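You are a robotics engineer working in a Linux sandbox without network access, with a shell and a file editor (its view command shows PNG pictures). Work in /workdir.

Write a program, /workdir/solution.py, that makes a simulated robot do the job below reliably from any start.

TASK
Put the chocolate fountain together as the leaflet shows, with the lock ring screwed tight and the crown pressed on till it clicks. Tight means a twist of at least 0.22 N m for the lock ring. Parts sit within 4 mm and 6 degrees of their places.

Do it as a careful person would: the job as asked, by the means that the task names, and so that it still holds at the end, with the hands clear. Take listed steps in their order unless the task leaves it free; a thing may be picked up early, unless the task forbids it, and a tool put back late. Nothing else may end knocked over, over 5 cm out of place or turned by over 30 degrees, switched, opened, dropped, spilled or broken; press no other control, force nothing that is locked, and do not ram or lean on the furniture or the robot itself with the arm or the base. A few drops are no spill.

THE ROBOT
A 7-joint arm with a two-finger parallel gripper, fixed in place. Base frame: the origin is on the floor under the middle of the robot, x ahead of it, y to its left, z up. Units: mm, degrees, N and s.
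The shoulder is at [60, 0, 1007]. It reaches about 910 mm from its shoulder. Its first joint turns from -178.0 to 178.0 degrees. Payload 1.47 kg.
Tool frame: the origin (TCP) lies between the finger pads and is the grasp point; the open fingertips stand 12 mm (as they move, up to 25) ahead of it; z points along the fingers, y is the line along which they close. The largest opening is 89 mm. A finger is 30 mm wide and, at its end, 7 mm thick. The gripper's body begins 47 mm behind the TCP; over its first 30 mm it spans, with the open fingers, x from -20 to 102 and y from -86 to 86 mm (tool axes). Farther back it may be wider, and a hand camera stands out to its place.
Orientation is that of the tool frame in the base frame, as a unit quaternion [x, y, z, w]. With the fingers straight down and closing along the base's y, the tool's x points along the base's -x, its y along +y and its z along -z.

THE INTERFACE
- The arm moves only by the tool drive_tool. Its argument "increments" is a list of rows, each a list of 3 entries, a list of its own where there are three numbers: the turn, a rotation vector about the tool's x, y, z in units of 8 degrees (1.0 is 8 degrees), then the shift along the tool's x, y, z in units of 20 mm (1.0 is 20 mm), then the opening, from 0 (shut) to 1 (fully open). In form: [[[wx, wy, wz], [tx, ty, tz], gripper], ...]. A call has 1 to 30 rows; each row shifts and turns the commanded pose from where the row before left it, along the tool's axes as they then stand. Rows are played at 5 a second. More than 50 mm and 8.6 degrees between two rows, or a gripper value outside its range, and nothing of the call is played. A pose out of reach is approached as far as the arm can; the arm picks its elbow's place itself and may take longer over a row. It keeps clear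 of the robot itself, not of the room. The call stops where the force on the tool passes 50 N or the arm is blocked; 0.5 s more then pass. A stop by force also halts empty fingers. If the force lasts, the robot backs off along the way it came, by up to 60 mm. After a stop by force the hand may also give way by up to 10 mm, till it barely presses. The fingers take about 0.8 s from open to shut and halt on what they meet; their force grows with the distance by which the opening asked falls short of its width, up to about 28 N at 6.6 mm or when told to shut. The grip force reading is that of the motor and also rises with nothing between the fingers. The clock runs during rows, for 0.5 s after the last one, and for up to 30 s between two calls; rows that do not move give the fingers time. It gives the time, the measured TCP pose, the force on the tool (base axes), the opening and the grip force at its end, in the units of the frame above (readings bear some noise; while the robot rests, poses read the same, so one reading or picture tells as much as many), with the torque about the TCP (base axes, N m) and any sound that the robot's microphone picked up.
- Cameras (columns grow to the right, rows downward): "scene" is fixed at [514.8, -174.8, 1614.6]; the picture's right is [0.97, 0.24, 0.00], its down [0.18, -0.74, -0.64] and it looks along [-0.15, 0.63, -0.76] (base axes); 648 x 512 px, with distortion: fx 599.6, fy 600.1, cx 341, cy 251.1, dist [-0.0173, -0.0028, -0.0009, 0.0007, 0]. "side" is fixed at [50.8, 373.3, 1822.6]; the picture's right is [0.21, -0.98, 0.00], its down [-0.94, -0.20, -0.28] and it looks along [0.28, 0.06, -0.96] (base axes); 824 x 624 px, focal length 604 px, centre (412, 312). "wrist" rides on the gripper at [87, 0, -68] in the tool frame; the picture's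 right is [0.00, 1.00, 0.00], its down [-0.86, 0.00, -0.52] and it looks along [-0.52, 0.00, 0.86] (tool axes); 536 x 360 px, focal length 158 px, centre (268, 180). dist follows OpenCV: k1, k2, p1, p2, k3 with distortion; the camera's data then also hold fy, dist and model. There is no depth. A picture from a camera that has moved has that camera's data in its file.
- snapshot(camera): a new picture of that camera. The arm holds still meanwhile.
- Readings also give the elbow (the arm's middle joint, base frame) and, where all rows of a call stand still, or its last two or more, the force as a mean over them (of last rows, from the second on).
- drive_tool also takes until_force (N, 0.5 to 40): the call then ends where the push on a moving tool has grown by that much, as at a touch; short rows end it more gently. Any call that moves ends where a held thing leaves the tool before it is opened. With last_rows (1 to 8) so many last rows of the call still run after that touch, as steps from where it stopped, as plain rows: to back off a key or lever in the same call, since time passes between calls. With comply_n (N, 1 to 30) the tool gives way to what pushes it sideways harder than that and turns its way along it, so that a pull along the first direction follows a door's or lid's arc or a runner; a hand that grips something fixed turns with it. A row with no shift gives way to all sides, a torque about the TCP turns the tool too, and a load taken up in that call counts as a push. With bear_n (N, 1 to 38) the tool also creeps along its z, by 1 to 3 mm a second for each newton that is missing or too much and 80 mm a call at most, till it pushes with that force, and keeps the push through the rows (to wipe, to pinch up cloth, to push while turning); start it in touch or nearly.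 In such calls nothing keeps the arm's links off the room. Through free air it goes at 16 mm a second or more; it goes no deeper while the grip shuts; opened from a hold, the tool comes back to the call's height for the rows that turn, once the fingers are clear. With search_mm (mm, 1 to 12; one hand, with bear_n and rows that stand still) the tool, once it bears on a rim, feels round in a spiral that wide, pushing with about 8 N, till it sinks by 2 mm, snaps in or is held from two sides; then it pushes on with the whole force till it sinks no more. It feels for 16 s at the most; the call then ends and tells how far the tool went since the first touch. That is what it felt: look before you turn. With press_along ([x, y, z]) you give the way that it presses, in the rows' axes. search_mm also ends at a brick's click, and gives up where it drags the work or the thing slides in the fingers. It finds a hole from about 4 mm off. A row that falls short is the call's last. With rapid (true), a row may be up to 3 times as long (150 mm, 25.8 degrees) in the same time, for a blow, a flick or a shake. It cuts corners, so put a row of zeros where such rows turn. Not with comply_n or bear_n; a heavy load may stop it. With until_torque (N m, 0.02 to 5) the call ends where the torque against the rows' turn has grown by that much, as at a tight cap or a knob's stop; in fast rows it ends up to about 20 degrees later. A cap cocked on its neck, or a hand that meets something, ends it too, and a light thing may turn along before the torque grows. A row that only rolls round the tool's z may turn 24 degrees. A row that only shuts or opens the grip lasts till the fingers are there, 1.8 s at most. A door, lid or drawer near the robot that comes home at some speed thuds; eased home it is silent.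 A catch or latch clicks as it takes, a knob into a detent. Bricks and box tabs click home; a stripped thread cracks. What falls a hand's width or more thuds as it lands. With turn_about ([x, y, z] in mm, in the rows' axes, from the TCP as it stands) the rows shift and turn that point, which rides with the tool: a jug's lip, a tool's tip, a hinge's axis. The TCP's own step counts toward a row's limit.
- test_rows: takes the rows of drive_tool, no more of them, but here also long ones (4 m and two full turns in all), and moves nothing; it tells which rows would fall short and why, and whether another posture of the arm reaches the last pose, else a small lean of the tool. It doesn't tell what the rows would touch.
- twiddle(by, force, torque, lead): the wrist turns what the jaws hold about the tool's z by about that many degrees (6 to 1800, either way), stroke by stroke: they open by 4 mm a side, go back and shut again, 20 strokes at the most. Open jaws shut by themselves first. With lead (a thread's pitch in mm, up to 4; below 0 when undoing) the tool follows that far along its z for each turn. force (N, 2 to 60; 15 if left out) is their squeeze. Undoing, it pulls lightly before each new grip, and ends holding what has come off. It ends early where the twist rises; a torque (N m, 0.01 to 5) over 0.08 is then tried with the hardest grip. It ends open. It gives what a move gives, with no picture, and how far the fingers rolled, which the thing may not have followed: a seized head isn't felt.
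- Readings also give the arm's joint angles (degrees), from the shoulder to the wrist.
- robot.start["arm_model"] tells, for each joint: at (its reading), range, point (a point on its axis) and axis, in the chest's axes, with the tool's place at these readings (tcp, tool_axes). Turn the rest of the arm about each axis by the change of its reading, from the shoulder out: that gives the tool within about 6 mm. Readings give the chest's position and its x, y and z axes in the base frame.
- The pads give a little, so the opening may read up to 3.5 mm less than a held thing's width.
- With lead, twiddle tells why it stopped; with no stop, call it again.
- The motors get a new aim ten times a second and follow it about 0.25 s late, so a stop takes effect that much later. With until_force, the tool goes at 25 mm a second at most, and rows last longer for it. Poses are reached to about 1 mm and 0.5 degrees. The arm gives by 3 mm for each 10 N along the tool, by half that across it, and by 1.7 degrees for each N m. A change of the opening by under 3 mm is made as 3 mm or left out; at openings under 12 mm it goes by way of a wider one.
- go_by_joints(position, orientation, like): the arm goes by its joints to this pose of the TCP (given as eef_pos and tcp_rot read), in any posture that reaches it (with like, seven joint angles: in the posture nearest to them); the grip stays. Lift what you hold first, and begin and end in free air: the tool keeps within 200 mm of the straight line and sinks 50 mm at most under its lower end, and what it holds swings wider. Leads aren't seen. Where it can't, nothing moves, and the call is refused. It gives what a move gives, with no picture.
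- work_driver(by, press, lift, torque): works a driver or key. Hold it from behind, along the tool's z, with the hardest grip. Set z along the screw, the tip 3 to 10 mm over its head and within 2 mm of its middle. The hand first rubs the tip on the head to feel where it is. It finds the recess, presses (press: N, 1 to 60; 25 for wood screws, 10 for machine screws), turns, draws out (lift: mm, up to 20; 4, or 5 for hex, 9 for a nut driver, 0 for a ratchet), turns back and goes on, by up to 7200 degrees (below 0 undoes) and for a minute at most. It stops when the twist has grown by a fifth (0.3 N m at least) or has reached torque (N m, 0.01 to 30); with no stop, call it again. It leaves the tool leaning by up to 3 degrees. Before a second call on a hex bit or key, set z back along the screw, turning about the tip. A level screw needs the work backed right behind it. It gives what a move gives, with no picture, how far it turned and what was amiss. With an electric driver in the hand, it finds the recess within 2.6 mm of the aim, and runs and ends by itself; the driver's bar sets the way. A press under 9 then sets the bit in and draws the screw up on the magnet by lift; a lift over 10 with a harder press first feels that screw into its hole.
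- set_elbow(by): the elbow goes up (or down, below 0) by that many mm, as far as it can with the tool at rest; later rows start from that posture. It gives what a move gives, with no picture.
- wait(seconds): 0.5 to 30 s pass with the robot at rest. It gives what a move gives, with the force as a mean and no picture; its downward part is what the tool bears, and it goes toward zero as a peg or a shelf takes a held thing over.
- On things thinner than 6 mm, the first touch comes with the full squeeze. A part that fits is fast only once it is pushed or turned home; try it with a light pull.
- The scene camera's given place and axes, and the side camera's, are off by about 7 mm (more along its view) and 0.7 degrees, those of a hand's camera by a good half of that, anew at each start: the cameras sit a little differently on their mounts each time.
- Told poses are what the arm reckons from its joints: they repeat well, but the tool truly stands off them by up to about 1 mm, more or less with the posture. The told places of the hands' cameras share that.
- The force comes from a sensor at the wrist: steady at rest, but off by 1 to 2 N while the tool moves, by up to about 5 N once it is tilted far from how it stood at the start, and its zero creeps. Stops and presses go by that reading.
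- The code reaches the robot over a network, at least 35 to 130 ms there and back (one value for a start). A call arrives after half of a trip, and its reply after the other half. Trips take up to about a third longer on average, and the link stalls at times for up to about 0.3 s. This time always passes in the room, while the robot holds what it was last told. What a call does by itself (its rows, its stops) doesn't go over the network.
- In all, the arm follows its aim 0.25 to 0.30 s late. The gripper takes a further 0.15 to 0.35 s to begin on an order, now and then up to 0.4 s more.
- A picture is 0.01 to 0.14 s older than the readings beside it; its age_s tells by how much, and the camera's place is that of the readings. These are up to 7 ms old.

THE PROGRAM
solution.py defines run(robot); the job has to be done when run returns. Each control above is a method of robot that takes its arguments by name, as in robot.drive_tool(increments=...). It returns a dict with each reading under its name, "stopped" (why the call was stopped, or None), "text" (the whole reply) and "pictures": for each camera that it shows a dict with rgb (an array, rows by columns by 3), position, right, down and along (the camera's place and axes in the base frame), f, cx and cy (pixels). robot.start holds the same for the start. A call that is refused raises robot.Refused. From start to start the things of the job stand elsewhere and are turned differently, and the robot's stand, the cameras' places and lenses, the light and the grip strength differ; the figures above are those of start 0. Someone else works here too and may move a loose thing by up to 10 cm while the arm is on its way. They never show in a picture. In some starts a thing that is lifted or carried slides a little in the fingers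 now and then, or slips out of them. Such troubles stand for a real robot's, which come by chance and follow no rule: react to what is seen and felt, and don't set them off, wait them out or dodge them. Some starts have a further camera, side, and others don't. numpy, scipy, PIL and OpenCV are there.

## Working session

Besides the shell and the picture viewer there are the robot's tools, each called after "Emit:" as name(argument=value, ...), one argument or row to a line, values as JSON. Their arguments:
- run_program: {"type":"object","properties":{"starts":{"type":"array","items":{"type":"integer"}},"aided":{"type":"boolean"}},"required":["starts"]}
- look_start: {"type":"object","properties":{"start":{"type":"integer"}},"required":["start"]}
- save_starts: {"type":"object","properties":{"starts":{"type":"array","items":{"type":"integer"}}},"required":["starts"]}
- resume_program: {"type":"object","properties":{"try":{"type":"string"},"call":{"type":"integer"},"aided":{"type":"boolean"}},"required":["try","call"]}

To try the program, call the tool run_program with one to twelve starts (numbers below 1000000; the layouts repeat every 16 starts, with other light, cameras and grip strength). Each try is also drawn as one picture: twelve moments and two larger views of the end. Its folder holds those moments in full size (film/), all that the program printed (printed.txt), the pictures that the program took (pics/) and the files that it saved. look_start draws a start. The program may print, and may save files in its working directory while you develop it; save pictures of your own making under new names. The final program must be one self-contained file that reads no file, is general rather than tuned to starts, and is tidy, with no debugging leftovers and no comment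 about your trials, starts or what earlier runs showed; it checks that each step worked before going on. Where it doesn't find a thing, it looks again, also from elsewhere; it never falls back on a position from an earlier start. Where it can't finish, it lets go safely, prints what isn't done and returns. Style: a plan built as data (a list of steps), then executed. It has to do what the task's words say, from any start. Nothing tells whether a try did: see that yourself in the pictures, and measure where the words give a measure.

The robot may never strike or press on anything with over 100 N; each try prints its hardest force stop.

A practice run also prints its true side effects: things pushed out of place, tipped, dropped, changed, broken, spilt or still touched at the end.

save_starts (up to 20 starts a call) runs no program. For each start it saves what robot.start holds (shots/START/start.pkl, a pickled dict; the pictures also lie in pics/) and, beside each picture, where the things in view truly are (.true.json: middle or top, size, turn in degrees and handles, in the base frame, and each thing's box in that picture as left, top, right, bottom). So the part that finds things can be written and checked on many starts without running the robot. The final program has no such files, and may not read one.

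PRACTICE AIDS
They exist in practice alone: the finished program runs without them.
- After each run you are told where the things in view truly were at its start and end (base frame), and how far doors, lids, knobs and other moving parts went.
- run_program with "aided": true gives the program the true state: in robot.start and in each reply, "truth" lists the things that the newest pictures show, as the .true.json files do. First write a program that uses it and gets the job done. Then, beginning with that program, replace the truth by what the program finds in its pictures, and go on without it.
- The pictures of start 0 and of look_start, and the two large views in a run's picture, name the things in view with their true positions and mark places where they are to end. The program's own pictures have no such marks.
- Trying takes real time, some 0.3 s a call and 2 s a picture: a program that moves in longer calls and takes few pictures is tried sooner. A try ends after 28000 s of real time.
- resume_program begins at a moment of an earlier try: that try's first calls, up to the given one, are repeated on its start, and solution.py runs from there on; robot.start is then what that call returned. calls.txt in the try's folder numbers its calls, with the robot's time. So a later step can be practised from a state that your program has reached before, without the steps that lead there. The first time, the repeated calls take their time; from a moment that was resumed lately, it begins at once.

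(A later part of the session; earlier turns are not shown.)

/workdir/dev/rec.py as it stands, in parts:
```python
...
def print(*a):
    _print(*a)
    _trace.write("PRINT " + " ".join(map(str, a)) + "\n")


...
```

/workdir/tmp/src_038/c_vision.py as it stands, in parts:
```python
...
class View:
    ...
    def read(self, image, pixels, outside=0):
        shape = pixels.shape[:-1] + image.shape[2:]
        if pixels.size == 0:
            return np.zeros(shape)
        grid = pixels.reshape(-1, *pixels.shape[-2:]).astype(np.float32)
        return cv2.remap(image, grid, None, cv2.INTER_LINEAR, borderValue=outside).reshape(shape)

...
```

Emit:
run_program(
  starts=[40015,1004,1003,40017,2002],
  aided=true,
)

```text
start 40015: the program ran to its end; ended at 372 s after 201 calls; force stops 0; side effects: none; picture: runs/037_start40015/film.png
truly, at the start (base frame, mm): chocolate fountain base middle [374.0, 549.0, 804.0], turned -24.0 degrees; fountain basin middle [211.0, 707.0, 782.0], turned 139.0 degrees; fountain tower middle [18.0, 676.0, 828.0], turned -47.0 degrees; auger middle [592.0, 417.0, 841.0], turned -53.0 degrees; large fountain tier middle [644.0, 312.0, 777.0], turned -53.0 degrees; medium fountain tier middle [526.0, 210.0, 777.0], turned -53.0 degrees; small fountain tier middle [483.0, 328.0, 777.0], turned -53.0 degrees; lock ring middle [129.0, 555.0, 769.0], turned -47.0 degrees; fountain crown middle [74.0, 616.0, 774.0], turned -47.0 degrees; fountain tier tray middle [557.0, 297.0, 778.0], turned -53.0 degrees
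truly, at the end (base frame, mm): chocolate fountain base middle [374.0, 549.0, 804.0], turned -24.0 degrees; fountain basin middle [374.0, 550.0, 834.0], turned 97.0 degrees; fountain tower middle [374.0, 549.0, 900.0], turned -83.0 degrees; auger middle [374.0, 549.0, 917.0], turned -26.0 degrees; large fountain tier middle [644.0, 312.0, 777.0], turned -53.0 degrees; medium fountain tier middle [526.0, 210.0, 777.0], turned -53.0 degrees; small fountain tier middle [483.0, 328.0, 777.0], turned -53.0 degrees; lock ring middle [374.0, 549.0, 825.0], turned -71.0 degrees; fountain crown middle [74.0, 616.0, 774.0], turned -47.0 degrees; fountain tier tray middle [557.0, 297.0, 778.0], turned -53.0 degrees
lock ring tightened with 0.52 N m
trouble: sabotage 2
the fountain is put together

start 1004: the program ran to its end; ended at 572 s after 296 calls; force stops 0; side effects: none; picture: runs/037_start1004/film.png
truly, at the start (base frame, mm): chocolate fountain base middle [493.0, -66.0, 804.0], turned 50.0 degrees; fountain basin middle [493.0, 276.0, 782.0], turned -86.0 degrees; fountain tower middle [324.0, 347.0, 828.0], turned -86.0 degrees; auger middle [554.0, -269.0, 841.0], turned -90.0 degrees; large fountain tier middle [532.0, -384.0, 777.0], turned -90.0 degrees; medium fountain tier middle [376.0, -394.0, 777.0], turned -90.0 degrees; small fountain tier middle [414.0, -274.0, 777.0], turned -90.0 degrees; lock ring middle [334.0, 183.0, 769.0], turned -86.0 degrees; fountain crown middle [329.0, 265.0, 774.0], turned -86.0 degrees; chocolate fountain leaflet middle [761.0, -53.0, 888.0], turned -90.0 degrees; fountain basin tray middle [438.0, 272.0, 763.0], turned -86.0 degrees; fountain tier tray middle [454.0, -344.0, 778.0],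 turned -90.0 degrees
truly, at the end (base frame, mm): chocolate fountain base middle [492.0, -66.0, 804.0], turned 51.0 degrees; fountain basin middle [492.0, -67.0, 834.0], turned -106.0 degrees; fountain tower middle [492.0, -66.0, 900.0], turned -152.0 degrees; auger middle [492.0, -66.0, 917.0], turned 91.0 degrees; large fountain tier middle [532.0, -386.0, 777.0], turned -90.0 degrees; medium fountain tier middle [376.0, -394.0, 777.0], turned -90.0 degrees; small fountain tier middle [414.0, -274.0, 777.0], turned -90.0 degrees; lock ring middle [492.0, -66.0, 825.0], turned -108.0 degrees; fountain crown middle [329.0, 265.0, 774.0], turned -86.0 degrees; fountain tier tray middle [454.0, -344.0, 778.0], turned -90.0 degrees
lock ring tightened with 0.42 N m
trouble: sabotage
trouble: the auger is not to be seen on its seat
the fountain is put together

start 1003: the program ran to its end; ended at 576 s after 332 calls; force stops 0; side effects: none; picture: runs/037_start1003/film.png
truly, at the start (base frame, mm): chocolate fountain base middle [332.0, 354.0, 804.0], turned -174.0 degrees; fountain basin middle [200.0, 543.0, 782.0], turned 136.0 degrees; fountain tower middle [14.0, 547.0, 828.0], turned -48.0 degrees; auger middle [546.0, 266.0, 841.0], turned -34.0 degrees; large fountain tier middle [629.0, 183.0, 777.0], turned -34.0 degrees; medium fountain tier middle [549.0, 48.0, 777.0], turned -34.0 degrees; small fountain tier middle [472.0, 147.0, 777.0], turned -34.0 degrees; lock ring middle [123.0, 425.0, 769.0], turned -48.0 degrees; fountain crown middle [68.0, 486.0, 774.0], turned -48.0 degrees; fountain tier tray middle [552.0, 141.0, 778.0], turned -34.0 degrees
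truly, at the end (base frame, mm): chocolate fountain base middle [332.0, 354.0, 804.0], turned -175.0 degrees; fountain basin middle [333.0, 354.0, 834.0], turned 137.0 degrees; fountain tower middle [333.0, 353.0, 900.0], turned -115.0 degrees; auger middle [332.0, 354.0, 917.0], turned -36.0 degrees; large fountain tier middle [629.0, 183.0, 777.0], turned -34.0 degrees; medium fountain tier middle [549.0, 48.0, 777.0], turned -34.0 degrees; small fountain tier middle [472.0, 146.0, 777.0], turned -34.0 degrees; lock ring middle [332.0, 354.0, 825.0], turned -83.0 degrees; fountain crown middle [68.0, 486.0, 774.0], turned -48.0 degrees; fountain tier tray middle [552.0, 141.0, 778.0], turned -34.0 degrees
lock ring tightened with 0.61 N m
trouble: sabotage
trouble: the fountain was not to be seen at its place
trouble: the auger is not to be seen on its seat
the fountain is put together

start 40017: the program ran to its end; ended at 765 s after 424 calls; force stops 0; side effects: none; picture: runs/037_start40017/film.png
truly, at the start (base frame, mm): chocolate fountain base middle [458.0, 88.0, 804.0], turned -42.0 degrees; fountain basin middle [501.0, 374.0, 782.0], turned -103.0 degrees; fountain tower middle [359.0, 491.0, 828.0], turned -103.0 degrees; auger middle [547.0, -132.0, 841.0], turned -96.0 degrees; large fountain tier middle [513.0, -244.0, 777.0], turned -96.0 degrees; medium fountain tier middle [357.0, -237.0, 777.0], turned -96.0 degrees; small fountain tier middle [408.0, -122.0, 777.0], turned -96.0 degrees; lock ring middle [322.0, 331.0, 769.0], turned -103.0 degrees; fountain crown middle [340.0, 411.0, 774.0], turned -103.0 degrees; fountain tier tray middle [440.0, -195.0, 778.0], turned -96.0 degrees; chocolate fountain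 leaflet middle [760.0, 100.0, 888.0], turned -90.0 degrees
truly, at the end (base frame, mm): chocolate fountain base middle [457.0, 88.0, 804.0], turned -42.0 degrees; fountain basin middle [457.0, 88.0, 834.0], turned -84.0 degrees; fountain tower middle [457.0, 88.0, 900.0], turned -151.0 degrees; auger middle [457.0, 88.0, 917.0], turned 119.0 degrees; large fountain tier middle [513.0, -244.0, 777.0], turned -96.0 degrees; medium fountain tier middle [356.0, -237.0, 777.0], turned -96.0 degrees; small fountain tier middle [407.0, -121.0, 777.0], turned -96.0 degrees; lock ring middle [458.0, 88.0, 825.0], turned -139.0 degrees; fountain crown middle [340.0, 411.0, 774.0], turned -103.0 degrees; fountain tier tray middle [440.0, -195.0, 778.0], turned -96.0 degrees
trouble: the lock ring is not where it was
lock ring tightened with 0.46 N m
trouble: sabotage
trouble: stopped in row 8: the held thing left the tool; the commanded pose is now the measured one
trouble: the fountain was not to be seen at its place
trouble: the auger is not to be seen on its seat
the fountain is put together

start 2002: the program ran to its end; ended at 547 s after 298 calls; force stops 0; side effects: none; picture: runs/037_start2002/film.png
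truly, at the start (base frame, mm): chocolate fountain base middle [458.0, 81.0, 804.0], turned 118.0 degrees; fountain basin middle [502.0, 409.0, 782.0], turned 2.0 degrees; fountain tower middle [338.0, 434.0, 828.0], turned -87.0 degrees; auger middle [551.0, -136.0, 841.0], turned -95.0 degrees; large fountain tier middle [519.0, -249.0, 777.0], turned -95.0 degrees; medium fountain tier middle [363.0, -244.0, 777.0], turned -95.0 degrees; small fountain tier middle [412.0, -128.0, 777.0], turned -95.0 degrees; lock ring middle [345.0, 270.0, 769.0], turned -87.0 degrees; fountain crown middle [341.0, 352.0, 774.0], turned -87.0 degrees; fountain tier tray middle [445.0, -201.0, 778.0], turned -95.0 degrees
truly, at the end (base frame, mm): chocolate fountain base middle [457.0, 81.0, 804.0], turned 116.0 degrees; fountain basin middle [456.0, 82.0, 834.0], turned 19.0 degrees; fountain tower middle [457.0, 82.0, 900.0], turned -131.0 degrees; auger middle [457.0, 82.0, 917.0], turned -67.0 degrees; large fountain tier middle [519.0, -249.0, 777.0], turned -95.0 degrees; medium fountain tier middle [361.0, -245.0, 777.0], turned -96.0 degrees; small fountain tier middle [412.0, -128.0, 777.0], turned -95.0 degrees; lock ring middle [457.0, 81.0, 825.0], turned -102.0 degrees; fountain crown middle [341.0, 352.0, 774.0], turned -87.0 degrees; fountain tier tray middle [445.0, -201.0, 778.0], turned -95.0 degrees
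lock ring tightened with 0.57 N m
trouble: sabotage
trouble: the auger is not to be seen on its seat
the fountain is put together
```

```bash
cd /workdir && ./build.sh final && (python3 -m pyflakes solution.py 2>&1 | head); grep -n -i "dbg\|sabot\|truth\|start [0-9]\|trial\|open(\|pickle" solution.py; awk 'length>110{print FILENAME": "FNR": "length}' solution.py; python3 - <<'E'
import ast,re
s=open('/workdir/solution.py').read()
t=ast.parse(s)
names=set()
for n in ast.walk(t):
    if isinstance(n,(ast.FunctionDef,ast.ClassDef)): names.add(n.name)
    elif isinstance(n,ast.Name) and isinstance(n.ctx,ast.Store): names.add(n.id)
    elif isinstance(n,ast.Attribute) and isinstance(n.ctx,ast.Store): names.add(n.attr)
    elif isinstance(n,ast.arg): names.add(n.arg)
print([n for n in names if len(re.findall(r'\b'+n+r'\b',s))<2])
# unused locals
for f in ast.walk(t):
    if isinstance(f,ast.FunctionDef):
        st={n.id for n in ast.walk(f) if isinstance(n,ast.Name) and isinstance(n.ctx,ast.Store)}|{a.arg for a in f.args.args}
        ld={n.id for n in ast.walk(f) if isinstance(n,ast.Name) and isinstance(n.ctx,ast.Load)}
        u=st-ld-{'_','self'}
        if u: print(f.name,u)
E
cp solution.py tmp/final_038.py; rm -rf tmp/src_038; cp -r src tmp/src_038; cat src/b_parts.py src/c_vision.py
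```

```text
1435 solution.py
python3.13: No module named pyflakes
['__str__']
# ------------------------------------------------------------------------ parts and gripper

@dataclass(frozen=True, eq=False)
class Part:
    """A body of revolution about its z axis, with its foot at z = 0."""

    name: str
    outline: tuple      # corners (radius, z) of its cross-section
    circles: tuple      # those (radius, z) that show as edges in a picture
    flanks: tuple = ()  # cylinders (radius, from z, to z) whose sides show as edges
    leans: tuple = (0, 9, 18)  # of its axis, after a fall

    @property
    def radius(self):
        return max(r for r, _ in self.outline)

    @property
    def height(self):
        return max(z for _, z in self.outline)

    def middle(self, frame):
        return place_of(frame) + frame[:3, 2] * self.height / 2

    def stances(self, spot):
        """The poses in which it may come to rest with its middle over a spot of the floor."""
        for lean in self.leans:
            sine, cosine = np.sin(np.radians(lean)), np.cos(np.radians(lean))
            height = max(r * sine + (self.height / 2 - z) * cosine for r, z in self.outline)
            for way in np.linspace(0, 360, int(36 * sine) + 1, endpoint=False):
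                yield (pose(spot + height * UP) @ spin(way) @ pose(turn=(0, lean, 0)) @ spin(-way)
                       @ pose(-self.height / 2 * UP))

    def hides(self, points, eye):
        """Which of the points this body hides from the eye."""
        corner = np.array(self.outline, float)
        r0, z0 = corner.T
        dr, dz = (np.roll(corner, -1, 0) - corner).T
        dz = np.where(dz == 0, 0.01, dz)
        ray = eye - points
        length = norm(ray, axis=1, keepdims=True)
        ray = ray / length
        wall, widening = r0 + dr / dz * (points[:, 2:] - z0), dr / dz * ray[:, 2:]
        a = (ray[:, :2] ** 2).sum(1)[:, None] - widening ** 2
        b = (ray[:, :2] * points[:, :2]).sum(1)[:, None] - wall * widening
        c = (points[:, :2] ** 2).sum(1)[:, None] - wall ** 2
        with np.errstate(invalid="ignore", divide="ignore"):
            along = (np.multiply.outer([-1, 1], np.sqrt(b * b - a * c)) - b) / a
            share = (points[:, 2:] + along * ray[:, 2:] - z0) / dz
        return ((along > 1.2) & (along < length) & (share >= 0) & (share <= 1)).any((0, 2))

    def edges(self, eye):
        """Points on the edges that the eye sees, and the edges' directions there."""
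        points, ways = [], []
        for r, z in self.circles:
            angle = np.linspace(0, 2 * np.pi, int(10 * r ** 0.5), endpoint=False)
            points.append(np.c_[r * np.cos(angle), r * np.sin(angle), z + 0 * angle])
            ways.append(np.c_[-np.sin(angle), np.cos(angle), 0 * angle])
        for (r, low, high), side in product(self.flanks, (-1, 1)):
            if norm(eye[:2]) > r + 10:
                angle = np.arctan2(eye[1], eye[0]) + side * np.arccos(r / norm(eye[:2]))
                z = np.arange(low, high, 2.5 * norm(eye - high * UP) / norm(eye[:2]))[:, None]
                points.append([r * np.cos(angle), r * np.sin(angle), 0] + z * UP)
                ways.append(UP + 0 * z)
        points, ways = np.vstack(points), np.vstack(ways)
        seen = ~self.hides(points, eye)
        return points[seen], ways[seen]

    def distance(self, points):
        """How far points are from the surface."""
        corner = np.array(self.outline, float)
        side = np.roll(corner, -1, 0) - corner
        offset = np.stack([norm(points[..., :2], axis=-1), points[..., 2]], -1)[..., None, :] - corner
        share = np.clip((offset * side).sum(-1) / (side * side).sum(-1), 0, 1)
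        return norm(offset - share[..., None] * side, axis=-1).min(-1)


def tier(name, bore, radius):
    collar = bore + 3.5
    return Part(name,
                ((bore, 17), (radius - 3, 0), (radius, 0), (radius, 2), (collar, 20), (collar, 32),
                 (bore, 32)),
                ((radius, 1.7), (collar, 32), (bore, 32), (bore, 17)))


BASE = Part("base",
            ((0, 0), (65, 0), (65, 7), (62, 50), (57, 58), (16, 58), (16, 76), (13, 76), (13, 95),
             (11, 98), (7, 98), (5, 96), (5, 84), (0, 84)),
            ((57.3, 58.4), (12.2, 96.5), (15.5, 76.5)),
            ((16, 60, 75), (13, 78, 95)))
BASIN = Part("basin",
             ((16.75, 0), (40, 0), (85, 15), (90.5, 42), (87.5, 42), (81.75, 17.5), (16.75, 3)),
             ((90.8, 42), (87.3, 42), (81.6, 17.7), (16.6, 3)))
RING = Part("lock ring",
            ((17, 0), (27, 0), (27, 16), (17, 16)),
            ((26.75, 15.7), (16.8, 15.6), (26.5, 0), (16.8, 0.5)),
            leans=(0, 12, 25, 90))
TOWER = Part("tower",
             ((13.5, 0), (25, 0), (25, 38), (22, 38), (22, 68), (19, 68), (19, 98), (16, 98),
              (16, 134), (13.5, 134)),
             ((13.7, 134), (16, 134), (25, 0), (24.8, 38)),
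             ((25, 3, 36), (22, 40, 66), (19, 70, 96), (16, 100, 132)),
             leans=(0, 8, 93))
AUGER = Part("auger",
             ((0, 0), (4, 0), (4, 20), (12, 20), (12, 112), (4, 112), (4, 130), (5.8, 134), (5.8, 157),
              (4, 160), (0, 160)),
             ((4.2, 160),),
             ((5.8, 134, 156), (4, 118, 130), (12, 40, 112)),
             leans=(0, 5, 10, 17))
AUGER_ROD = Part("auger without its flights",
                 ((0, 0), (4.6, 0), (4.6, 131), (5.9, 132), (5.9, 160), (0, 160)),
                 ((4, 0), (4.2, 160)),
                 ((4.6, 2, 130), (5.9, 133, 157)))
CUP = Part("auger's cup", ((0, 0), (16, 0), (16, 40), (0, 40)), ((16, 0), (14.3, 40)), ((16, 3, 38),))
AUGER_IN_CUP = Part("auger", CUP.outline[:3] + ((12, 40),) + AUGER.outline[4:],
                    AUGER.circles + CUP.circles, AUGER.flanks[:2] + CUP.flanks)
LARGE_TIER = tier("large tier", 22.5, 63)
MEDIUM_TIER = tier("medium tier", 19.5, 53)
SMALL_TIER = tier("small tier", 16.5, 43)
CROWN = Part("crown",
             ((16.5, 0), (19.5, 0), (19.5, 12), (27, 27), (24.5, 27), (15.5, 13.5), (6.3, 13.5),
              (6.3, 10), (16.5, 10)),
             ((27, 27), (24.5, 27), (15.5, 13.5), (6.3, 13.5), (19.5, 0), (16.5, 0)),
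             leans=(0, 15, 75, 180))
PARTS = (BASE, BASIN, LARGE_TIER, MEDIUM_TIER, SMALL_TIER, RING, CROWN, TOWER, AUGER)
AT_FIRST = {AUGER: AUGER_IN_CUP}  # what a part looks like before it has been touched

TABLE_HEIGHT = 755.0  # nominal; the survey measures it
TRAY_FLOOR = 6.0      # above the table
TRAY_RIM = 16.0
STAND_RADIUS = 250.0  # the table begins farther from the shoulder than this
FLIGHT_PITCH = 17     # of the auger
FULL_OPENING = 88.8


def fingertip(width):
    """How far ahead of the TCP the fingers end at this opening: they swing on 55 mm links."""
    return np.sqrt(55 ** 2 - (width / 2 - 8.94) ** 2) - 30.04


def gripper_boxes(width):
    """Corners of boxes round what the hand camera sees of the gripper, in the tool's frame."""
    y, z = width / 2, fingertip(width)
    spans = [((-15, 15), (y, y + 8), (z - 40, z)),
             ((-15, 15), (y + 1, y + 33), (z - 68, z - 42)),
             ((-12, 12), (y + 20, 88), (-90, z - 50)),
             ((-21, 21), (0, 55), (-80, -47))]
    return [np.array(list(product(*span))) * (1, side, 1) for span in spans for side in (-1, 1)]


# Edges of the open gripper that stand out against the room: (from, to) in the tool's frame.
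GRIPPER_EDGES = (((-15, 44.85, -22), (-15, 44.85, 7)),
                 ((-10, 45.2, 12), (10, 45.2, 12)),
                 ((14.5, 46.5, 11.3), (14.5, 50, 11.3)),
                 ((15, 52, -1), (15, 52, 8)))


def hand_spheres(width):
    """Spheres (x, y, z, radius) that cover fingers, knuckles, body and camera."""
    y, z = width / 2, fingertip(width)
    paired = np.array([(9, y + 3, z - 6, 7), (-9, y + 3, z - 6, 7), (0, y + 3, z - 25, 13),
                       (0, y + 17, z - 50, 16), (0, y / 3 + 54, -62, 18), (0, 28, -72, 25),
                       (0, 18, -110, 38)])
    single = [(0, 0, -160, 45), (0, 0, -205, 45), (0, 0, -247, 48), (-42, 0, -110, 30),
              (87, 0, -68, 19), (60, 0, -100, 10)]
    return np.vstack([paired, paired * (1, -1, 1, 1), single])


# ------------------------------------------------------------------------------------ vision

NO_TURN = (0.01, 0.01, 0.01)  # spread of the turns of a part that stands


def camera_pose(picture):
    axes = np.transpose([picture["right"], picture["down"], picture["along"]])
    return pose(picture["position"], Rotation.from_matrix(axes).as_rotvec(degrees=True))


class View:
    """A picture of the hand camera, with the tool's pose and the camera's pose on the tool."""

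    def __init__(self, picture, tool, mount, width, held=()):
        self.tool, self.mount, self.held = tool, mount, held
        self.focal = picture["f"]
        self.centre = np.array([picture["cx"], picture["cy"]]) - 0.5
        self.rgb = picture["rgb"]
        tones = cv2.GaussianBlur(np.sqrt(self.rgb.astype(np.float32) + 8), (0, 0), 0.5)
        self.slopes = [cv2.Scharr(tones, -1, 1, 0) / 32, cv2.Scharr(tones, -1, 0, 1) / 32]
        self.blind = np.zeros(self.rgb.shape[:2], np.uint8)
        for box in gripper_boxes(width):
            corners = self.pixels(carry(inv(mount), box)).round().astype(np.int32)
            cv2.fillConvexPoly(self.blind, cv2.convexHull(corners), 1)
        self.blind = cv2.dilate(self.blind, np.ones((5, 5)), borderValue=1)

    @property
    def camera(self):
        return self.tool @ self.mount

    def pixels(self, points):
        return points[..., :2] / np.maximum(points[..., 2:], 5) * self.focal + self.centre

    def project(self, frame, points, ways):
        """Pixels and normals of edge points, whose frame is given in the camera's axes."""
        pixels = self.pixels(carry(frame, points))
        way = self.pixels(carry(frame, points + 0.1 * ways)) - pixels
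        return pixels, way[..., ::-1] * (-1, 1) / (norm(way, axis=-1, keepdims=True) + 1e-9)

    def read(self, image, pixels, outside=0):
        shape = pixels.shape[:-1] + image.shape[2:]
        if pixels.size == 0:
            return np.zeros(shape)
        grid = pixels.reshape(-1, *pixels.shape[-2:]).astype(np.float32)
        return cv2.remap(image, grid, None, cv2.INTER_LINEAR, borderValue=outside).reshape(shape)

    def shows(self, pixels):
        return self.read(self.blind, pixels, outside=1) == 0

    def paleness(self, points):
        """How white the picture is at these points, by its blue, which table and trays lack."""
        pixels = self.pixels(carry(inv(self.camera), points))
        blue = self.read(self.rgb[..., 2].astype(np.float32), pixels)
        return np.ma.array(np.log(blue + 8), mask=~self.shows(pixels))

    def contrast(self, pixels, normals, strictness=1):
        """How much faster the colour changes along the normals than across them."""
        du, dv = (self.read(slope, pixels) for slope in self.slopes)
        nu, nv = normals[..., :1].astype(np.float32), normals[..., 1:].astype(np.float32)
        along, across = (np.sqrt(np.einsum("...i,...i", change, change))
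                         for change in (du * nu + dv * nv, du * nv - dv * nu))
        return along - strictness * across

    def evidence(self, pixels, normals):
        """From -1 to 1 for each edge point: how clearly the picture has that edge."""
        contrast = self.contrast(pixels, normals, strictness=1.7)
        return contrast / (np.abs(contrast) + 0.6)

    def nearest_edges(self, pixels, normals, reach):
        """How far along each normal the picture has an edge, and how far to trust it."""
        offsets = np.arange(-reach - 0.5, reach + 0.6, 0.5)
        contrast = self.contrast(pixels[:, None] + offsets[:, None] * normals[:, None], normals[:, None])
        left, middle, right = contrast[:, :-2], contrast[:, 1:-1], contrast[:, 2:]
        peaks = np.where((middle >= left) & (middle > right), np.maximum(middle, 0), 0)
        pick = np.arange(len(pixels)), (peaks * np.exp(-(offsets[1:-1] / reach) ** 2)).argmax(1)
        bend = np.maximum(2 * middle[pick] - left[pick] - right[pick], 1e-6)
        fine = np.clip(0.25 * (right[pick] - left[pick]) / bend, -0.25, 0.25)
        return offsets[1:-1][pick[1]] + fine, peaks[pick] ** 2 / (peaks[pick] ** 2 + 0.15 ** 2)

    def edges_of(self, part, frame, others=()):
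        """The edge points of a part at this pose that neither others nor the gripper hide."""
        eye = place_of(self.camera)
        points, ways = part.edges(carry(inv(frame), [eye])[0])
        world = carry(frame, points)
        seen = self.shows(self.pixels(carry(inv(self.camera), world)))
        for other, where in [*others, *self.held]:
            if other is not part:
                seen &= ~other.hides(carry(inv(where), world), carry(inv(where), [eye])[0])
        return points[seen], ways[seen]


def fit(sights, spread, reaches=(2.5, 1.5, 1.5, 1.0)):
    """The small corrections that lay model edges on the pictures' edges.

    A sight is (view, points, ways, frame), where frame(corrections) gives the points' frame in
    the camera's axes.  Each correction is held toward zero with its spread.
    """
    spread = np.asarray(spread, float)
    sights = [sight for sight in sights if len(sight[1]) >= 5]
    values = np.zeros(len(spread))
    for reach in reaches if sights else ():
        slopes, offsets, trusts = [], [], []
        for view, points, ways, frame in sights:
            pixels, normals = view.project(frame(values), points, ways)
            nudged = view.pixels(carry(frame(values + 0.01 * np.eye(len(values))), points))
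            offset, trust = view.nearest_edges(pixels, normals, reach)
            slopes.append(((nudged - pixels) * normals).sum(-1).T / 0.01)
            offsets.append(offset)
            trusts.append(trust)
        slope, offset, trust = np.vstack(slopes), np.hstack(offsets), np.hstack(trusts)
        change = np.zeros(len(spread))
        for scale in (reach, reach / 2, reach / 3):
            weighted = slope.T * (2 * trust / (1 + ((offset - slope @ change) / scale) ** 2))
            change = np.linalg.solve(weighted @ slope + np.diag(spread ** -2),
                                     weighted @ offset - values / spread ** 2)
        values = values + change
    return values


def likeness(part, frame, views, others=()):
    """How well the pictures bear out that the part is at this pose: about 0 if not at all."""
    total, count = 0.0, 0.1 * len(views) * len(part.edges(np.array([100, 0, 300]))[0])
    for view in views:
        points, ways = view.edges_of(part, frame, others)
        if len(points):
            total += view.evidence(*view.project(inv(view.camera) @ frame, points, ways)).sum()
            count += len(points)
    return total / count


def distinctness(part, frame, views, others):
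    """The likeness, less what a long straight edge lends a part on its side anywhere along it."""
    beside = [0.0]
    if 45 < lean_of(frame) < 135:
        ways = spin(heading(frame[:3, 2]) + np.arange(0, 360, 90))[:, :3, 0]
        shifts = pose(max(2 * part.radius, part.height) * ways)
        beside += [likeness(part, shift @ frame, views, others) for shift in shifts]
    return likeness(part, frame, views, others) - max(beside)


def refine(things, views, pivot, spread, others=(), reaches=(2.5, 1.5, 1.5, 1.0)):
    """The small motion that brings things, (part, pose) each, to where the pictures show them.

    spread holds the likely shifts along and turns about the axes of the pivot.
    """
    def motion(values):
        return pivot @ pose(values[..., :3], values[..., 3:]) @ inv(pivot)

    def sight(view, part, frame):
        return (view, *view.edges_of(part, frame, others),
                lambda values: inv(view.camera) @ motion(values) @ frame)

    return motion(fit([sight(view, *thing) for view in views for thing in things], spread, reaches))


def track(part, frame, view, pivot, play, others):
    """The pose of a held part, which may have slid down in the fingers."""
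    matches = []
    for drop in (0, 3, 6, 9, 12, -3):
        start = raised(frame, -drop)
        spread = (play, play, 0.5 + play, play, play, play)
        found = refine([(part, start)], [view], pivot, spread, others) @ start
        matches.append((found, likeness(part, found, [view], others)))
    best = max(matches, key=lambda match: match[1])
    return best[0] if best[1] > matches[0][1] + 0.05 else matches[0][0]


def likely_poses(part, views, stance, extent, step, count):
    """The best rough matches, (pose, score) each, for a pose shifted level by up to the extent."""
    offsets = np.arange(-extent, extent + step / 2, step)
    grid = np.stack(np.meshgrid(offsets, offsets, [0]), -1).reshape(-1, 3)
    spots, turn = place_of(stance) + grid[norm(grid, axis=1) <= extent], pose(turn=turn_of(stance))
    total, seen = np.zeros(len(spots)), np.full(len(spots), 8.0 * len(views))
    for view in views:
        to_eye = carry(inv(turn), place_of(view.camera) - spots)
        zones = norm(to_eye[:, :2], axis=1) // 30 + 1j * (to_eye[:, 2] // 30)
        middles = view.pixels(carry(inv(view.camera), spots + part.middle(turn)))
        in_view = (np.abs(middles - view.centre) < view.centre).all(1)
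        for zone in np.unique(zones[in_view]):
            chosen = np.flatnonzero(in_view & (zones == zone))
            points, ways = part.edges(30 * np.array([zone.real + 0.5, 0, zone.imag + 0.5]))
            few = np.linspace(0, len(points) - 1, 48).astype(int)
            frames = inv(view.camera) @ pose(spots[chosen]) @ turn @ spin(heading(to_eye[chosen]))
            pixels, normals = view.project(*map(np.float32, (frames, points[few], ways[few])))
            shown = view.shows(pixels)
            total[chosen] += (shown * view.evidence(pixels, normals)).sum(1)
            seen[chosen] += shown.sum(1)
    scores, best = total / seen, []
    while len(best) < count and scores.max() > 0:
        spot = spots[scores.argmax()]
        best.append((pose(spot) @ turn, scores.max()))
        scores[norm(spots - spot, axis=1) < 3 * step] = 0
    return best


def find(part, views, stances, extent, others=(), taken=(), spread=(3, 3, 0.7, *NO_TURN)):
    """The pose and likeness of the best match near any of the stances, outside the circles taken."""
    def is_clear(frame):
        return all(norm((part.middle(frame) - middle)[:2]) > radius for middle, radius in taken)

    step, count = (3.5, 15) if extent > 100 else (1.0, 2)
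    rough = [match for stance in stances
             for match in likely_poses(part, views, stance, extent, step, count) if is_clear(match[0])]
    rough.sort(key=lambda match: -match[1])
    matches = [(stances[0], 0.0)]
    for frame, _ in rough[:count + len(stances) // 2]:
        frame = refine([(part, frame)], views, pose(part.middle(frame)), spread, others) @ frame
        matches.append((frame, distinctness(part, frame, views, others)))
    return max(matches, key=lambda match: match[1])


def pale_streaks(views, spot):
    """For each direction, the (pose, score) of the best auger-long streak in the level of a spot."""
    offsets = np.arange(-330, 331, 2.0)
    grid = np.stack(np.meshgrid(offsets, offsets, 0), -1)[:, :, 0]
    plan = np.ma.median(np.ma.stack([view.paleness(spot + grid) for view in views]), 0).filled(np.nan)
    for turn in spin(np.arange(0, 180, 3)):
        points = carry(turn, grid)
        cells = np.float32(points[..., :2] - offsets[0]) / 2
        turned = cv2.remap(plan, cells, None, cv2.INTER_LINEAR, borderValue=np.nan)
        ridge = turned - np.maximum(np.roll(turned, 4, 0), np.roll(turned, -4, 0))
        ridge = np.clip(10 * np.nan_to_num(ridge), 0, 1)
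        scores = 4 * cv2.blur(ridge, (79, 1)) - 3 * cv2.blur(ridge, (119, 1))
        yield pose(spot + points.reshape(-1, 3)[scores.argmax()]) @ turn, scores.max()


def flights_seen(frame, views):
    """How clearly the best pictures repeat along an auger at this pose by its pitch, and not by less."""
    z, y = np.meshgrid(np.arange(16, 123), np.arange(-10, 11, 2))
    scores = []
    for view in views:
        facing = frame @ spin(heading(place_of(inv(frame) @ view.camera)))
        strip = view.paleness(carry(facing, np.stack([0 * y, y, z], -1)))
        slope = np.clip(20 * (strip[:, 2:] - strip[:, :-2]), -1, 1).filled(0)
        whole, half = (np.mean(slope[:, lag:] * slope[:, :-lag]) for lag in (FLIGHT_PITCH, FLIGHT_PITCH // 2))
        scores.append(whole - max(half, 0))
    return np.mean(sorted(scores)[-4:])


def find_fallen_auger(views, spot, others):
    """The best match for the auger on its side round a spot of the tray: on it, beside it or higher."""
    streaks = [streak for height in (5.5, 11.5, 19, 30, 42)
               for streak in pale_streaks(views, spot + height * UP)]
    streaks.sort(key=lambda streak: -streak[1])
    matches = []
    for (middle, _), lean, slide in product(streaks[:40], (90, -90), (-9, 0, 9)):
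        frame = middle @ pose((slide, 0, 0), (0, lean, 0)) @ pose(-AUGER.height / 2 * UP)
        for spread in ((3, 3, 0.3, 0.3, 0.3, 4), (3, 3, 3, 4, 4, 4)):
            frame = refine([(AUGER_ROD, frame)], views, middle, spread, others) @ frame
        matches.append((frame, max(flights_seen(frame, views), 0)))
    return max(matches, key=lambda match: match[1] ** 2 * likeness(AUGER_ROD, match[0], views, others))


def gripper_edges():
    share = np.linspace(0, 1, 10)[:, None]
    ends = [np.array(edge) * (1, side, 1) for edge in GRIPPER_EDGES for side in (-1, 1)]
    return (np.vstack([a + share * (b - a) for a, b in ends]),
            np.vstack([0 * share + (b - a) / norm(b - a) for a, b in ends]))


def mount_from_fingers(views):
    """The camera's pose on the tool, shifted till the open fingers lie where the views show them."""
    offsets = np.arange(-14, 14.1, 1.0)
    mounts = views[0].mount @ pose(list(product(offsets, repeat=3)))
    scores = sum(view.evidence(*view.project(inv(mounts), *gripper_edges())).sum(1) for view in views)
    return mounts[scores.argmax()]
```

Emit:
run_program(
  starts=[50000,50001,50002,50003,50004,50005,50006,50007,50008,50009,50010,50011],
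)

```text
start 50000: the program ran to its end; ended at 516 s after 283 calls; force stops 0; side effects: none; picture: runs/038_start50000/film.png
truly, at the start (base frame, mm): chocolate fountain base middle [479.0, 516.0, 804.0], turned -164.0 degrees; fountain basin middle [243.0, 753.0, 782.0], turned 31.0 degrees; fountain tower middle [122.0, 639.0, 828.0], turned -38.0 degrees; auger middle [640.0, 420.0, 841.0], turned -47.0 degrees; large fountain tier middle [702.0, 321.0, 777.0], turned -47.0 degrees; medium fountain tier middle [594.0, 208.0, 777.0], turned -47.0 degrees; small fountain tier middle [541.0, 322.0, 777.0], turned -47.0 degrees; lock ring middle [252.0, 539.0, 769.0], turned -38.0 degrees; fountain crown middle [187.0, 589.0, 774.0], turned -38.0 degrees
truly, at the end (base frame, mm): chocolate fountain base middle [479.0, 516.0, 804.0], turned -165.0 degrees; fountain basin middle [479.0, 516.0, 834.0], turned 6.0 degrees; fountain tower middle [479.0, 516.0, 900.0], turned -96.0 degrees; auger middle [479.0, 516.0, 917.0], turned -31.0 degrees; large fountain tier middle [479.0, 516.0, 869.0], turned -23.0 degrees; medium fountain tier middle [479.0, 517.0, 901.0], turned -33.0 degrees; small fountain tier middle [479.0, 517.0, 933.0], turned -45.0 degrees; lock ring middle [479.0, 516.0, 825.0], turned -87.0 degrees; fountain crown middle [479.0, 516.0, 970.0], turned -89.0 degrees; fountain tier tray middle [618.0, 297.0, 778.0], turned -47.0 degrees
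lock ring tightened with 0.36 N m
the crown clicked
the fountain is put together

start 50001: the program ran to its end; ended at 562 s after 288 calls; force stops 0; side effects: none; picture: runs/038_start50001/film.png
truly, at the start (base frame, mm): chocolate fountain base middle [458.0, 88.0, 804.0], turned -42.0 degrees; fountain basin middle [501.0, 374.0, 782.0], turned -103.0 degrees; fountain tower middle [359.0, 491.0, 828.0], turned -103.0 degrees; auger middle [547.0, -132.0, 841.0], turned -96.0 degrees; large fountain tier middle [513.0, -244.0, 777.0], turned -96.0 degrees; medium fountain tier middle [357.0, -237.0, 777.0], turned -96.0 degrees; small fountain tier middle [408.0, -121.0, 777.0], turned -96.0 degrees; lock ring middle [322.0, 331.0, 769.0], turned -103.0 degrees; fountain crown middle [340.0, 411.0, 774.0], turned -103.0 degrees; fountain basin tray middle [447.0, 387.0, 763.0], turned -103.0 degrees; fountain tier tray middle [440.0, -195.0, 778.0], turned -96.0 degrees
truly, at the end (base frame, mm): chocolate fountain base middle [458.0, 88.0, 804.0], turned -47.0 degrees; fountain basin middle [459.0, 88.0, 834.0], turned -85.0 degrees; fountain tower middle [458.0, 89.0, 900.0], turned -149.0 degrees; auger middle [458.0, 88.0, 917.0], turned -69.0 degrees; large fountain tier middle [458.0, 89.0, 869.0], turned -40.0 degrees; medium fountain tier middle [458.0, 89.0, 901.0], turned -60.0 degrees; small fountain tier middle [459.0, 89.0, 933.0], turned -80.0 degrees; lock ring middle [458.0, 88.0, 825.0], turned 151.0 degrees; fountain crown middle [458.0, 89.0, 970.0], turned -121.0 degrees; fountain tier tray middle [440.0, -195.0, 778.0], turned -96.0 degrees
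lock ring tightened with 0.58 N m
the crown clicked
the fountain is put together

start 50002: the program ran to its end; ended at 536 s after 295 calls; force stops 0; side effects: none; picture: runs/038_start50002/film.png
truly, at the start (base frame, mm): chocolate fountain base middle [458.0, 81.0, 804.0], turned 118.0 degrees; fountain basin middle [502.0, 409.0, 782.0], turned 2.0 degrees; fountain tower middle [338.0, 434.0, 828.0], turned -87.0 degrees; auger middle [551.0, -136.0, 841.0], turned -95.0 degrees; large fountain tier middle [519.0, -249.0, 777.0], turned -95.0 degrees; medium fountain tier middle [363.0, -244.0, 777.0], turned -95.0 degrees; small fountain tier middle [412.0, -128.0, 777.0], turned -95.0 degrees; lock ring middle [345.0, 270.0, 769.0], turned -87.0 degrees; fountain crown middle [341.0, 352.0, 774.0], turned -87.0 degrees
truly, at the end (base frame, mm): chocolate fountain base middle [457.0, 81.0, 804.0], turned 115.0 degrees; fountain basin middle [457.0, 81.0, 834.0], turned 18.0 degrees; fountain tower middle [457.0, 81.0, 900.0], turned -133.0 degrees; auger middle [456.0, 81.0, 917.0], turned -68.0 degrees; large fountain tier middle [458.0, 81.0, 869.0], turned -71.0 degrees; medium fountain tier middle [458.0, 81.0, 901.0], turned -45.0 degrees; small fountain tier middle [458.0, 80.0, 933.0], turned -64.0 degrees; lock ring middle [457.0, 81.0, 825.0], turned -127.0 degrees; fountain crown middle [457.0, 81.0, 970.0], turned -127.0 degrees; fountain tier tray middle [445.0, -201.0, 778.0], turned -95.0 degrees
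lock ring tightened with 0.45 N m
the crown clicked
the fountain is put together

start 50003: the program ran to its end; ended at 526 s after 281 calls; force stops 0; side effects: none; picture: runs/038_start50003/film.png
truly, at the start (base frame, mm): chocolate fountain base middle [395.0, 341.0, 804.0], turned -98.0 degrees; fountain basin middle [220.0, 552.0, 782.0], turned -38.0 degrees; fountain tower middle [54.0, 472.0, 828.0], turned -38.0 degrees; auger middle [574.0, 255.0, 841.0], turned -35.0 degrees; large fountain tier middle [656.0, 172.0, 777.0], turned -35.0 degrees; medium fountain tier middle [575.0, 38.0, 777.0], turned -35.0 degrees; small fountain tier middle [498.0, 137.0, 777.0], turned -35.0 degrees; lock ring middle [184.0, 372.0, 769.0], turned -38.0 degrees; fountain crown middle [119.0, 422.0, 774.0], turned -38.0 degrees; fountain tier tray middle [579.0, 130.0, 778.0], turned -35.0 degrees; chocolate fountain leaflet middle [608.0, 537.0, 888.0], turned -45.0 degrees
truly, at the end (base frame, mm): chocolate fountain base middle [395.0, 342.0, 804.0], turned -100.0 degrees; fountain basin middle [395.0, 342.0, 834.0], turned -19.0 degrees; fountain tower middle [395.0, 342.0, 900.0], turned -82.0 degrees; auger middle [395.0, 341.0, 917.0], turned -16.0 degrees; large fountain tier middle [395.0, 342.0, 869.0], turned 10.0 degrees; medium fountain tier middle [395.0, 342.0, 901.0], turned 7.0 degrees; small fountain tier middle [396.0, 342.0, 933.0], turned -7.0 degrees; lock ring middle [395.0, 341.0, 825.0], turned -48.0 degrees; fountain crown middle [395.0, 342.0, 970.0], turned -75.0 degrees; fountain tier tray middle [579.0, 130.0, 778.0], turned -35.0 degrees
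lock ring tightened with 0.62 N m
the crown clicked
the fountain is put together

start 50004: the program ran to its end; ended at 596 s after 320 calls; force stops 0; side effects: none; picture: runs/038_start50004/film.png
truly, at the start (base frame, mm): chocolate fountain base middle [443.0, 514.0, 804.0], turned -67.0 degrees; fountain basin middle [240.0, 756.0, 782.0], turned -62.0 degrees; fountain tower middle [80.0, 677.0, 828.0], turned -45.0 degrees; auger middle [610.0, 430.0, 841.0], turned -41.0 degrees; large fountain tier middle [682.0, 338.0, 777.0], turned -41.0 degrees; medium fountain tier middle [587.0, 214.0, 777.0], turned -41.0 degrees; small fountain tier middle [521.0, 321.0, 777.0], turned -41.0 degrees; lock ring middle [196.0, 561.0, 769.0], turned -45.0 degrees; fountain crown middle [138.0, 619.0, 774.0], turned -45.0 degrees; fountain basin tray middle [216.0, 697.0, 763.0], turned -45.0 degrees
truly, at the end (base frame, mm): chocolate fountain base middle [444.0, 515.0, 804.0], turned -71.0 degrees; fountain basin middle [444.0, 516.0, 834.0], turned -89.0 degrees; fountain tower middle [444.0, 516.0, 900.0], turned -80.0 degrees; auger middle [444.0, 516.0, 917.0], turned -30.0 degrees; large fountain tier middle [444.0, 516.0, 869.0], turned -1.0 degrees; medium fountain tier middle [444.0, 515.0, 901.0], turned -25.0 degrees; small fountain tier middle [444.0, 515.0, 933.0], turned -38.0 degrees; lock ring middle [444.0, 515.0, 825.0], turned -77.0 degrees; fountain crown middle [444.0, 516.0, 970.0], turned -99.0 degrees; fountain tier tray middle [601.0, 306.0, 778.0], turned -41.0 degrees
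trouble: the basin is not where it was
lock ring tightened with 0.54 N m
the crown clicked
the fountain is put together

start 50005: the program ran to its end; ended at 600 s after 325 calls; force stops 0; side effects: none; picture: runs/038_start50005/film.png
truly, at the start (base frame, mm): chocolate fountain base middle [416.0, 346.0, 804.0], turned 56.0 degrees; fountain basin middle [235.0, 619.0, 782.0], turned -47.0 degrees; fountain tower middle [58.0, 568.0, 828.0], turned -47.0 degrees; auger middle [650.0, 295.0, 841.0], turned -53.0 degrees; large fountain tier middle [703.0, 190.0, 777.0], turned -53.0 degrees; medium fountain tier middle [585.0, 88.0, 777.0], turned -53.0 degrees; small fountain tier middle [542.0, 206.0, 777.0], turned -53.0 degrees; lock ring middle [169.0, 447.0, 769.0], turned -47.0 degrees; fountain crown middle [114.0, 507.0, 774.0], turned -47.0 degrees; fountain tier tray middle [616.0, 175.0, 778.0], turned -53.0 degrees; chocolate fountain leaflet middle [643.0, 573.0, 888.0], turned -45.0 degrees
truly, at the end (base frame, mm): chocolate fountain base middle [415.0, 347.0, 804.0], turned 53.0 degrees; fountain basin middle [416.0, 346.0, 834.0], turned -59.0 degrees; fountain tower middle [415.0, 347.0, 900.0], turned -94.0 degrees; auger middle [416.0, 346.0, 917.0], turned -35.0 degrees; large fountain tier middle [416.0, 347.0, 869.0], turned 6.0 degrees; medium fountain tier middle [415.0, 347.0, 901.0], turned -16.0 degrees; small fountain tier middle [416.0, 347.0, 933.0], turned -32.0 degrees; lock ring middle [415.0, 347.0, 825.0], turned -89.0 degrees; fountain crown middle [415.0, 347.0, 970.0], turned -86.0 degrees; fountain tier tray middle [616.0, 175.0, 778.0], turned -53.0 degrees
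lock ring tightened with 0.60 N m
trouble: stopped in row 3: the held thing left the tool; the commanded pose is now the measured one
the crown clicked
the fountain is put together

start 50006: the program ran to its end; ended at 533 s after 287 calls; force stops 0; side effects: none; picture: runs/038_start50006/film.png
truly, at the start (base frame, mm): chocolate fountain base middle [464.0, 359.0, 804.0], turned 145.0 degrees; fountain basin middle [279.0, 640.0, 782.0], turned 113.0 degrees; fountain tower middle [111.0, 578.0, 828.0], turned -46.0 degrees; auger middle [683.0, 267.0, 841.0], turned -40.0 degrees; large fountain tier middle [757.0, 176.0, 777.0], turned -40.0 degrees; medium fountain tier middle [664.0, 50.0, 777.0], turned -40.0 degrees; small fountain tier middle [597.0, 156.0, 777.0], turned -40.0 degrees; lock ring middle [225.0, 459.0, 769.0], turned -46.0 degrees; fountain crown middle [168.0, 518.0, 774.0], turned -46.0 degrees; fountain tier tray middle [676.0, 142.0, 778.0], turned -40.0 degrees
truly, at the end (base frame, mm): chocolate fountain base middle [463.0, 360.0, 804.0], turned 143.0 degrees; fountain basin middle [462.0, 360.0, 834.0], turned 33.0 degrees; fountain tower middle [463.0, 360.0, 900.0], turned -91.0 degrees; auger middle [463.0, 360.0, 917.0], turned -24.0 degrees; large fountain tier middle [464.0, 361.0, 869.0], turned -46.0 degrees; medium fountain tier middle [463.0, 359.0, 901.0], turned -5.0 degrees; small fountain tier middle [463.0, 360.0, 933.0], turned -14.0 degrees; lock ring middle [463.0, 360.0, 825.0], turned -82.0 degrees; fountain crown middle [463.0, 360.0, 970.0], turned -78.0 degrees; fountain tier tray middle [676.0, 142.0, 778.0], turned -40.0 degrees
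lock ring tightened with 0.41 N m
the crown clicked
the fountain is put together

start 50007: the program ran to its end; ended at 558 s after 285 calls; force stops 0; side effects: none; picture: runs/038_start50007/film.png
truly, at the start (base frame, mm): chocolate fountain base middle [391.0, 263.0, 804.0], turned -169.0 degrees; fountain basin middle [217.0, 553.0, 782.0], turned -48.0 degrees; fountain tower middle [39.0, 503.0, 828.0], turned -48.0 degrees; auger middle [606.0, 223.0, 841.0], turned -46.0 degrees; large fountain tier middle [670.0, 125.0, 777.0], turned -46.0 degrees; medium fountain tier middle [566.0, 9.0, 777.0], turned -46.0 degrees; small fountain tier middle [509.0, 121.0, 777.0], turned -46.0 degrees; lock ring middle [150.0, 381.0, 769.0], turned -48.0 degrees; fountain crown middle [94.0, 442.0, 774.0], turned -48.0 degrees; chocolate fountain leaflet middle [608.0, 537.0, 888.0], turned -45.0 degrees; fountain basin tray middle [176.0, 516.0, 763.0], turned -48.0 degrees
truly, at the end (base frame, mm): chocolate fountain base middle [391.0, 263.0, 804.0], turned -169.0 degrees; fountain basin middle [390.0, 262.0, 834.0], turned -35.0 degrees; fountain tower middle [391.0, 262.0, 900.0], turned -103.0 degrees; auger middle [391.0, 262.0, 917.0], turned -30.0 degrees; large fountain tier middle [391.0, 263.0, 869.0], turned -15.0 degrees; medium fountain tier middle [392.0, 262.0, 901.0], turned 7.0 degrees; small fountain tier middle [392.0, 262.0, 933.0], turned -22.0 degrees; lock ring middle [391.0, 263.0, 825.0], turned -67.0 degrees; fountain crown middle [391.0, 262.0, 970.0], turned -95.0 degrees; fountain tier tray middle [586.0, 99.0, 778.0], turned -46.0 degrees
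lock ring tightened with 0.50 N m
the crown clicked
the fountain is put together

start 50008: the program ran to its end; ended at 663 s after 355 calls; force stops 0; side effects: none; picture: runs/038_start50008/film.png
truly, at the start (base frame, mm): chocolate fountain base middle [398.0, 344.0, 804.0], turned -112.0 degrees; fountain basin middle [221.0, 611.0, 782.0], turned -142.0 degrees; fountain tower middle [98.0, 533.0, 828.0], turned -44.0 degrees; auger middle [635.0, 275.0, 841.0], turned -45.0 degrees; large fountain tier middle [700.0, 178.0, 777.0], turned -45.0 degrees; medium fountain tier middle [597.0, 61.0, 777.0], turned -45.0 degrees; small fountain tier middle [539.0, 173.0, 777.0], turned -45.0 degrees; lock ring middle [216.0, 419.0, 769.0], turned -44.0 degrees; fountain crown middle [157.0, 476.0, 774.0], turned -44.0 degrees
truly, at the end (base frame, mm): chocolate fountain base middle [398.0, 344.0, 804.0], turned -115.0 degrees; fountain basin middle [398.0, 343.0, 834.0], turned -124.0 degrees; fountain tower middle [398.0, 345.0, 900.0], turned -84.0 degrees; auger middle [398.0, 344.0, 917.0], turned -36.0 degrees; large fountain tier middle [398.0, 345.0, 869.0], turned 13.0 degrees; medium fountain tier middle [398.0, 344.0, 901.0], turned -8.0 degrees; small fountain tier middle [398.0, 345.0, 933.0], turned -19.0 degrees; lock ring middle [398.0, 344.0, 825.0], turned -52.0 degrees; fountain crown middle [398.0, 345.0, 970.0], turned -79.0 degrees; fountain tier tray middle [617.0, 152.0, 778.0], turned -45.0 degrees
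lock ring tightened with 0.41 N m
trouble: stopped in row 7: the held thing left the tool; the commanded pose is now the measured one
trouble: the crown is not to be seen on its seat
the crown clicked
the fountain is put together

start 50009: the program ran to its end; ended at 519 s after 284 calls; force stops 0; side effects: none; picture: runs/038_start50009/film.png
truly, at the start (base frame, mm): chocolate fountain base middle [378.0, 465.0, 804.0], turned 0.0 degrees; fountain basin middle [215.0, 632.0, 782.0], turned -157.0 degrees; fountain tower middle [17.0, 602.0, 828.0], turned -44.0 degrees; auger middle [539.0, 367.0, 841.0], turned -47.0 degrees; large fountain tier middle [601.0, 268.0, 777.0], turned -47.0 degrees; medium fountain tier middle [494.0, 154.0, 777.0], turned -47.0 degrees; small fountain tier middle [440.0, 267.0, 777.0], turned -47.0 degrees; lock ring middle [136.0, 489.0, 769.0], turned -44.0 degrees; fountain crown middle [76.0, 546.0, 774.0], turned -44.0 degrees; fountain basin tray middle [152.0, 625.0, 763.0], turned -44.0 degrees
truly, at the end (base frame, mm): chocolate fountain base middle [378.0, 466.0, 804.0], turned -2.0 degrees; fountain basin middle [377.0, 466.0, 834.0], turned -179.0 degrees; fountain tower middle [377.0, 466.0, 900.0], turned -82.0 degrees; auger middle [378.0, 467.0, 917.0], turned -28.0 degrees; large fountain tier middle [377.0, 467.0, 869.0], turned -2.0 degrees; medium fountain tier middle [378.0, 467.0, 901.0], turned -25.0 degrees; small fountain tier middle [378.0, 466.0, 933.0], turned -41.0 degrees; lock ring middle [378.0, 466.0, 825.0], turned -78.0 degrees; fountain crown middle [377.0, 466.0, 970.0], turned -76.0 degrees; fountain tier tray middle [517.0, 244.0, 778.0], turned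 -47.0 degrees
lock ring tightened with 0.57 N m
the crown clicked
the fountain is put together

start 50010: the program ran to its end; ended at 592 s after 328 calls; force stops 0; side effects: none; picture: runs/038_start50010/film.png
truly, at the start (base frame, mm): chocolate fountain base middle [323.0, 526.0, 804.0], turned -179.0 degrees; fountain basin middle [137.0, 768.0, 782.0], turned -145.0 degrees; fountain tower middle [9.0, 677.0, 828.0], turned -45.0 degrees; auger middle [593.0, 423.0, 841.0], turned -53.0 degrees; large fountain tier middle [644.0, 318.0, 777.0], turned -53.0 degrees; medium fountain tier middle [526.0, 216.0, 777.0], turned -53.0 degrees; small fountain tier middle [484.0, 335.0, 777.0], turned -53.0 degrees; lock ring middle [125.0, 561.0, 769.0], turned -45.0 degrees; fountain crown middle [67.0, 619.0, 774.0], turned -45.0 degrees; fountain tier tray middle [558.0, 303.0, 778.0], turned -53.0 degrees
truly, at the end (base frame, mm): chocolate fountain base middle [322.0, 526.0, 804.0], turned 179.0 degrees; fountain basin middle [322.0, 526.0, 834.0], turned 169.0 degrees; fountain tower middle [322.0, 526.0, 900.0], turned -76.0 degrees; auger middle [322.0, 526.0, 917.0], turned -21.0 degrees; large fountain tier middle [322.0, 527.0, 869.0], turned -6.0 degrees; medium fountain tier middle [322.0, 527.0, 901.0], turned -21.0 degrees; small fountain tier middle [322.0, 527.0, 933.0], turned -30.0 degrees; lock ring middle [322.0, 526.0, 825.0], turned -72.0 degrees; fountain crown middle [322.0, 526.0, 970.0], turned -66.0 degrees; fountain tier tray middle [558.0, 303.0, 778.0], turned -53.0 degrees
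lock ring tightened with 0.57 N m
trouble: stopped in row 6: the held thing left the tool; the commanded pose is now the measured one
the crown clicked
the fountain is put together

start 50011: the program ran to its end; ended at 540 s after 286 calls; force stops 0; side effects: none; picture: runs/038_start50011/film.png
truly, at the start (base frame, mm): chocolate fountain base middle [332.0, 354.0, 804.0], turned -174.0 degrees; fountain basin middle [200.0, 543.0, 782.0], turned 136.0 degrees; fountain tower middle [14.0, 547.0, 828.0], turned -48.0 degrees; auger middle [546.0, 266.0, 841.0], turned -34.0 degrees; large fountain tier middle [629.0, 183.0, 777.0], turned -34.0 degrees; medium fountain tier middle [549.0, 48.0, 777.0], turned -34.0 degrees; small fountain tier middle [472.0, 147.0, 777.0], turned -34.0 degrees; lock ring middle [123.0, 425.0, 769.0], turned -48.0 degrees; fountain crown middle [68.0, 486.0, 774.0], turned -48.0 degrees; fountain tier tray middle [552.0, 141.0, 778.0], turned -34.0 degrees
truly, at the end (base frame, mm): chocolate fountain base middle [332.0, 354.0, 804.0], turned -175.0 degrees; fountain basin middle [333.0, 354.0, 834.0], turned 136.0 degrees; fountain tower middle [333.0, 354.0, 900.0], turned -91.0 degrees; auger middle [332.0, 354.0, 917.0], turned -11.0 degrees; large fountain tier middle [332.0, 354.0, 869.0], turned 15.0 degrees; medium fountain tier middle [332.0, 353.0, 901.0], turned 8.0 degrees; small fountain tier middle [333.0, 353.0, 933.0], turned -2.0 degrees; lock ring middle [332.0, 354.0, 825.0], turned -83.0 degrees; fountain crown middle [333.0, 354.0, 970.0], turned -85.0 degrees; fountain tier tray middle [552.0, 141.0, 778.0], turned -34.0 degrees
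lock ring tightened with 0.50 N m
the crown clicked
the fountain is put together
```

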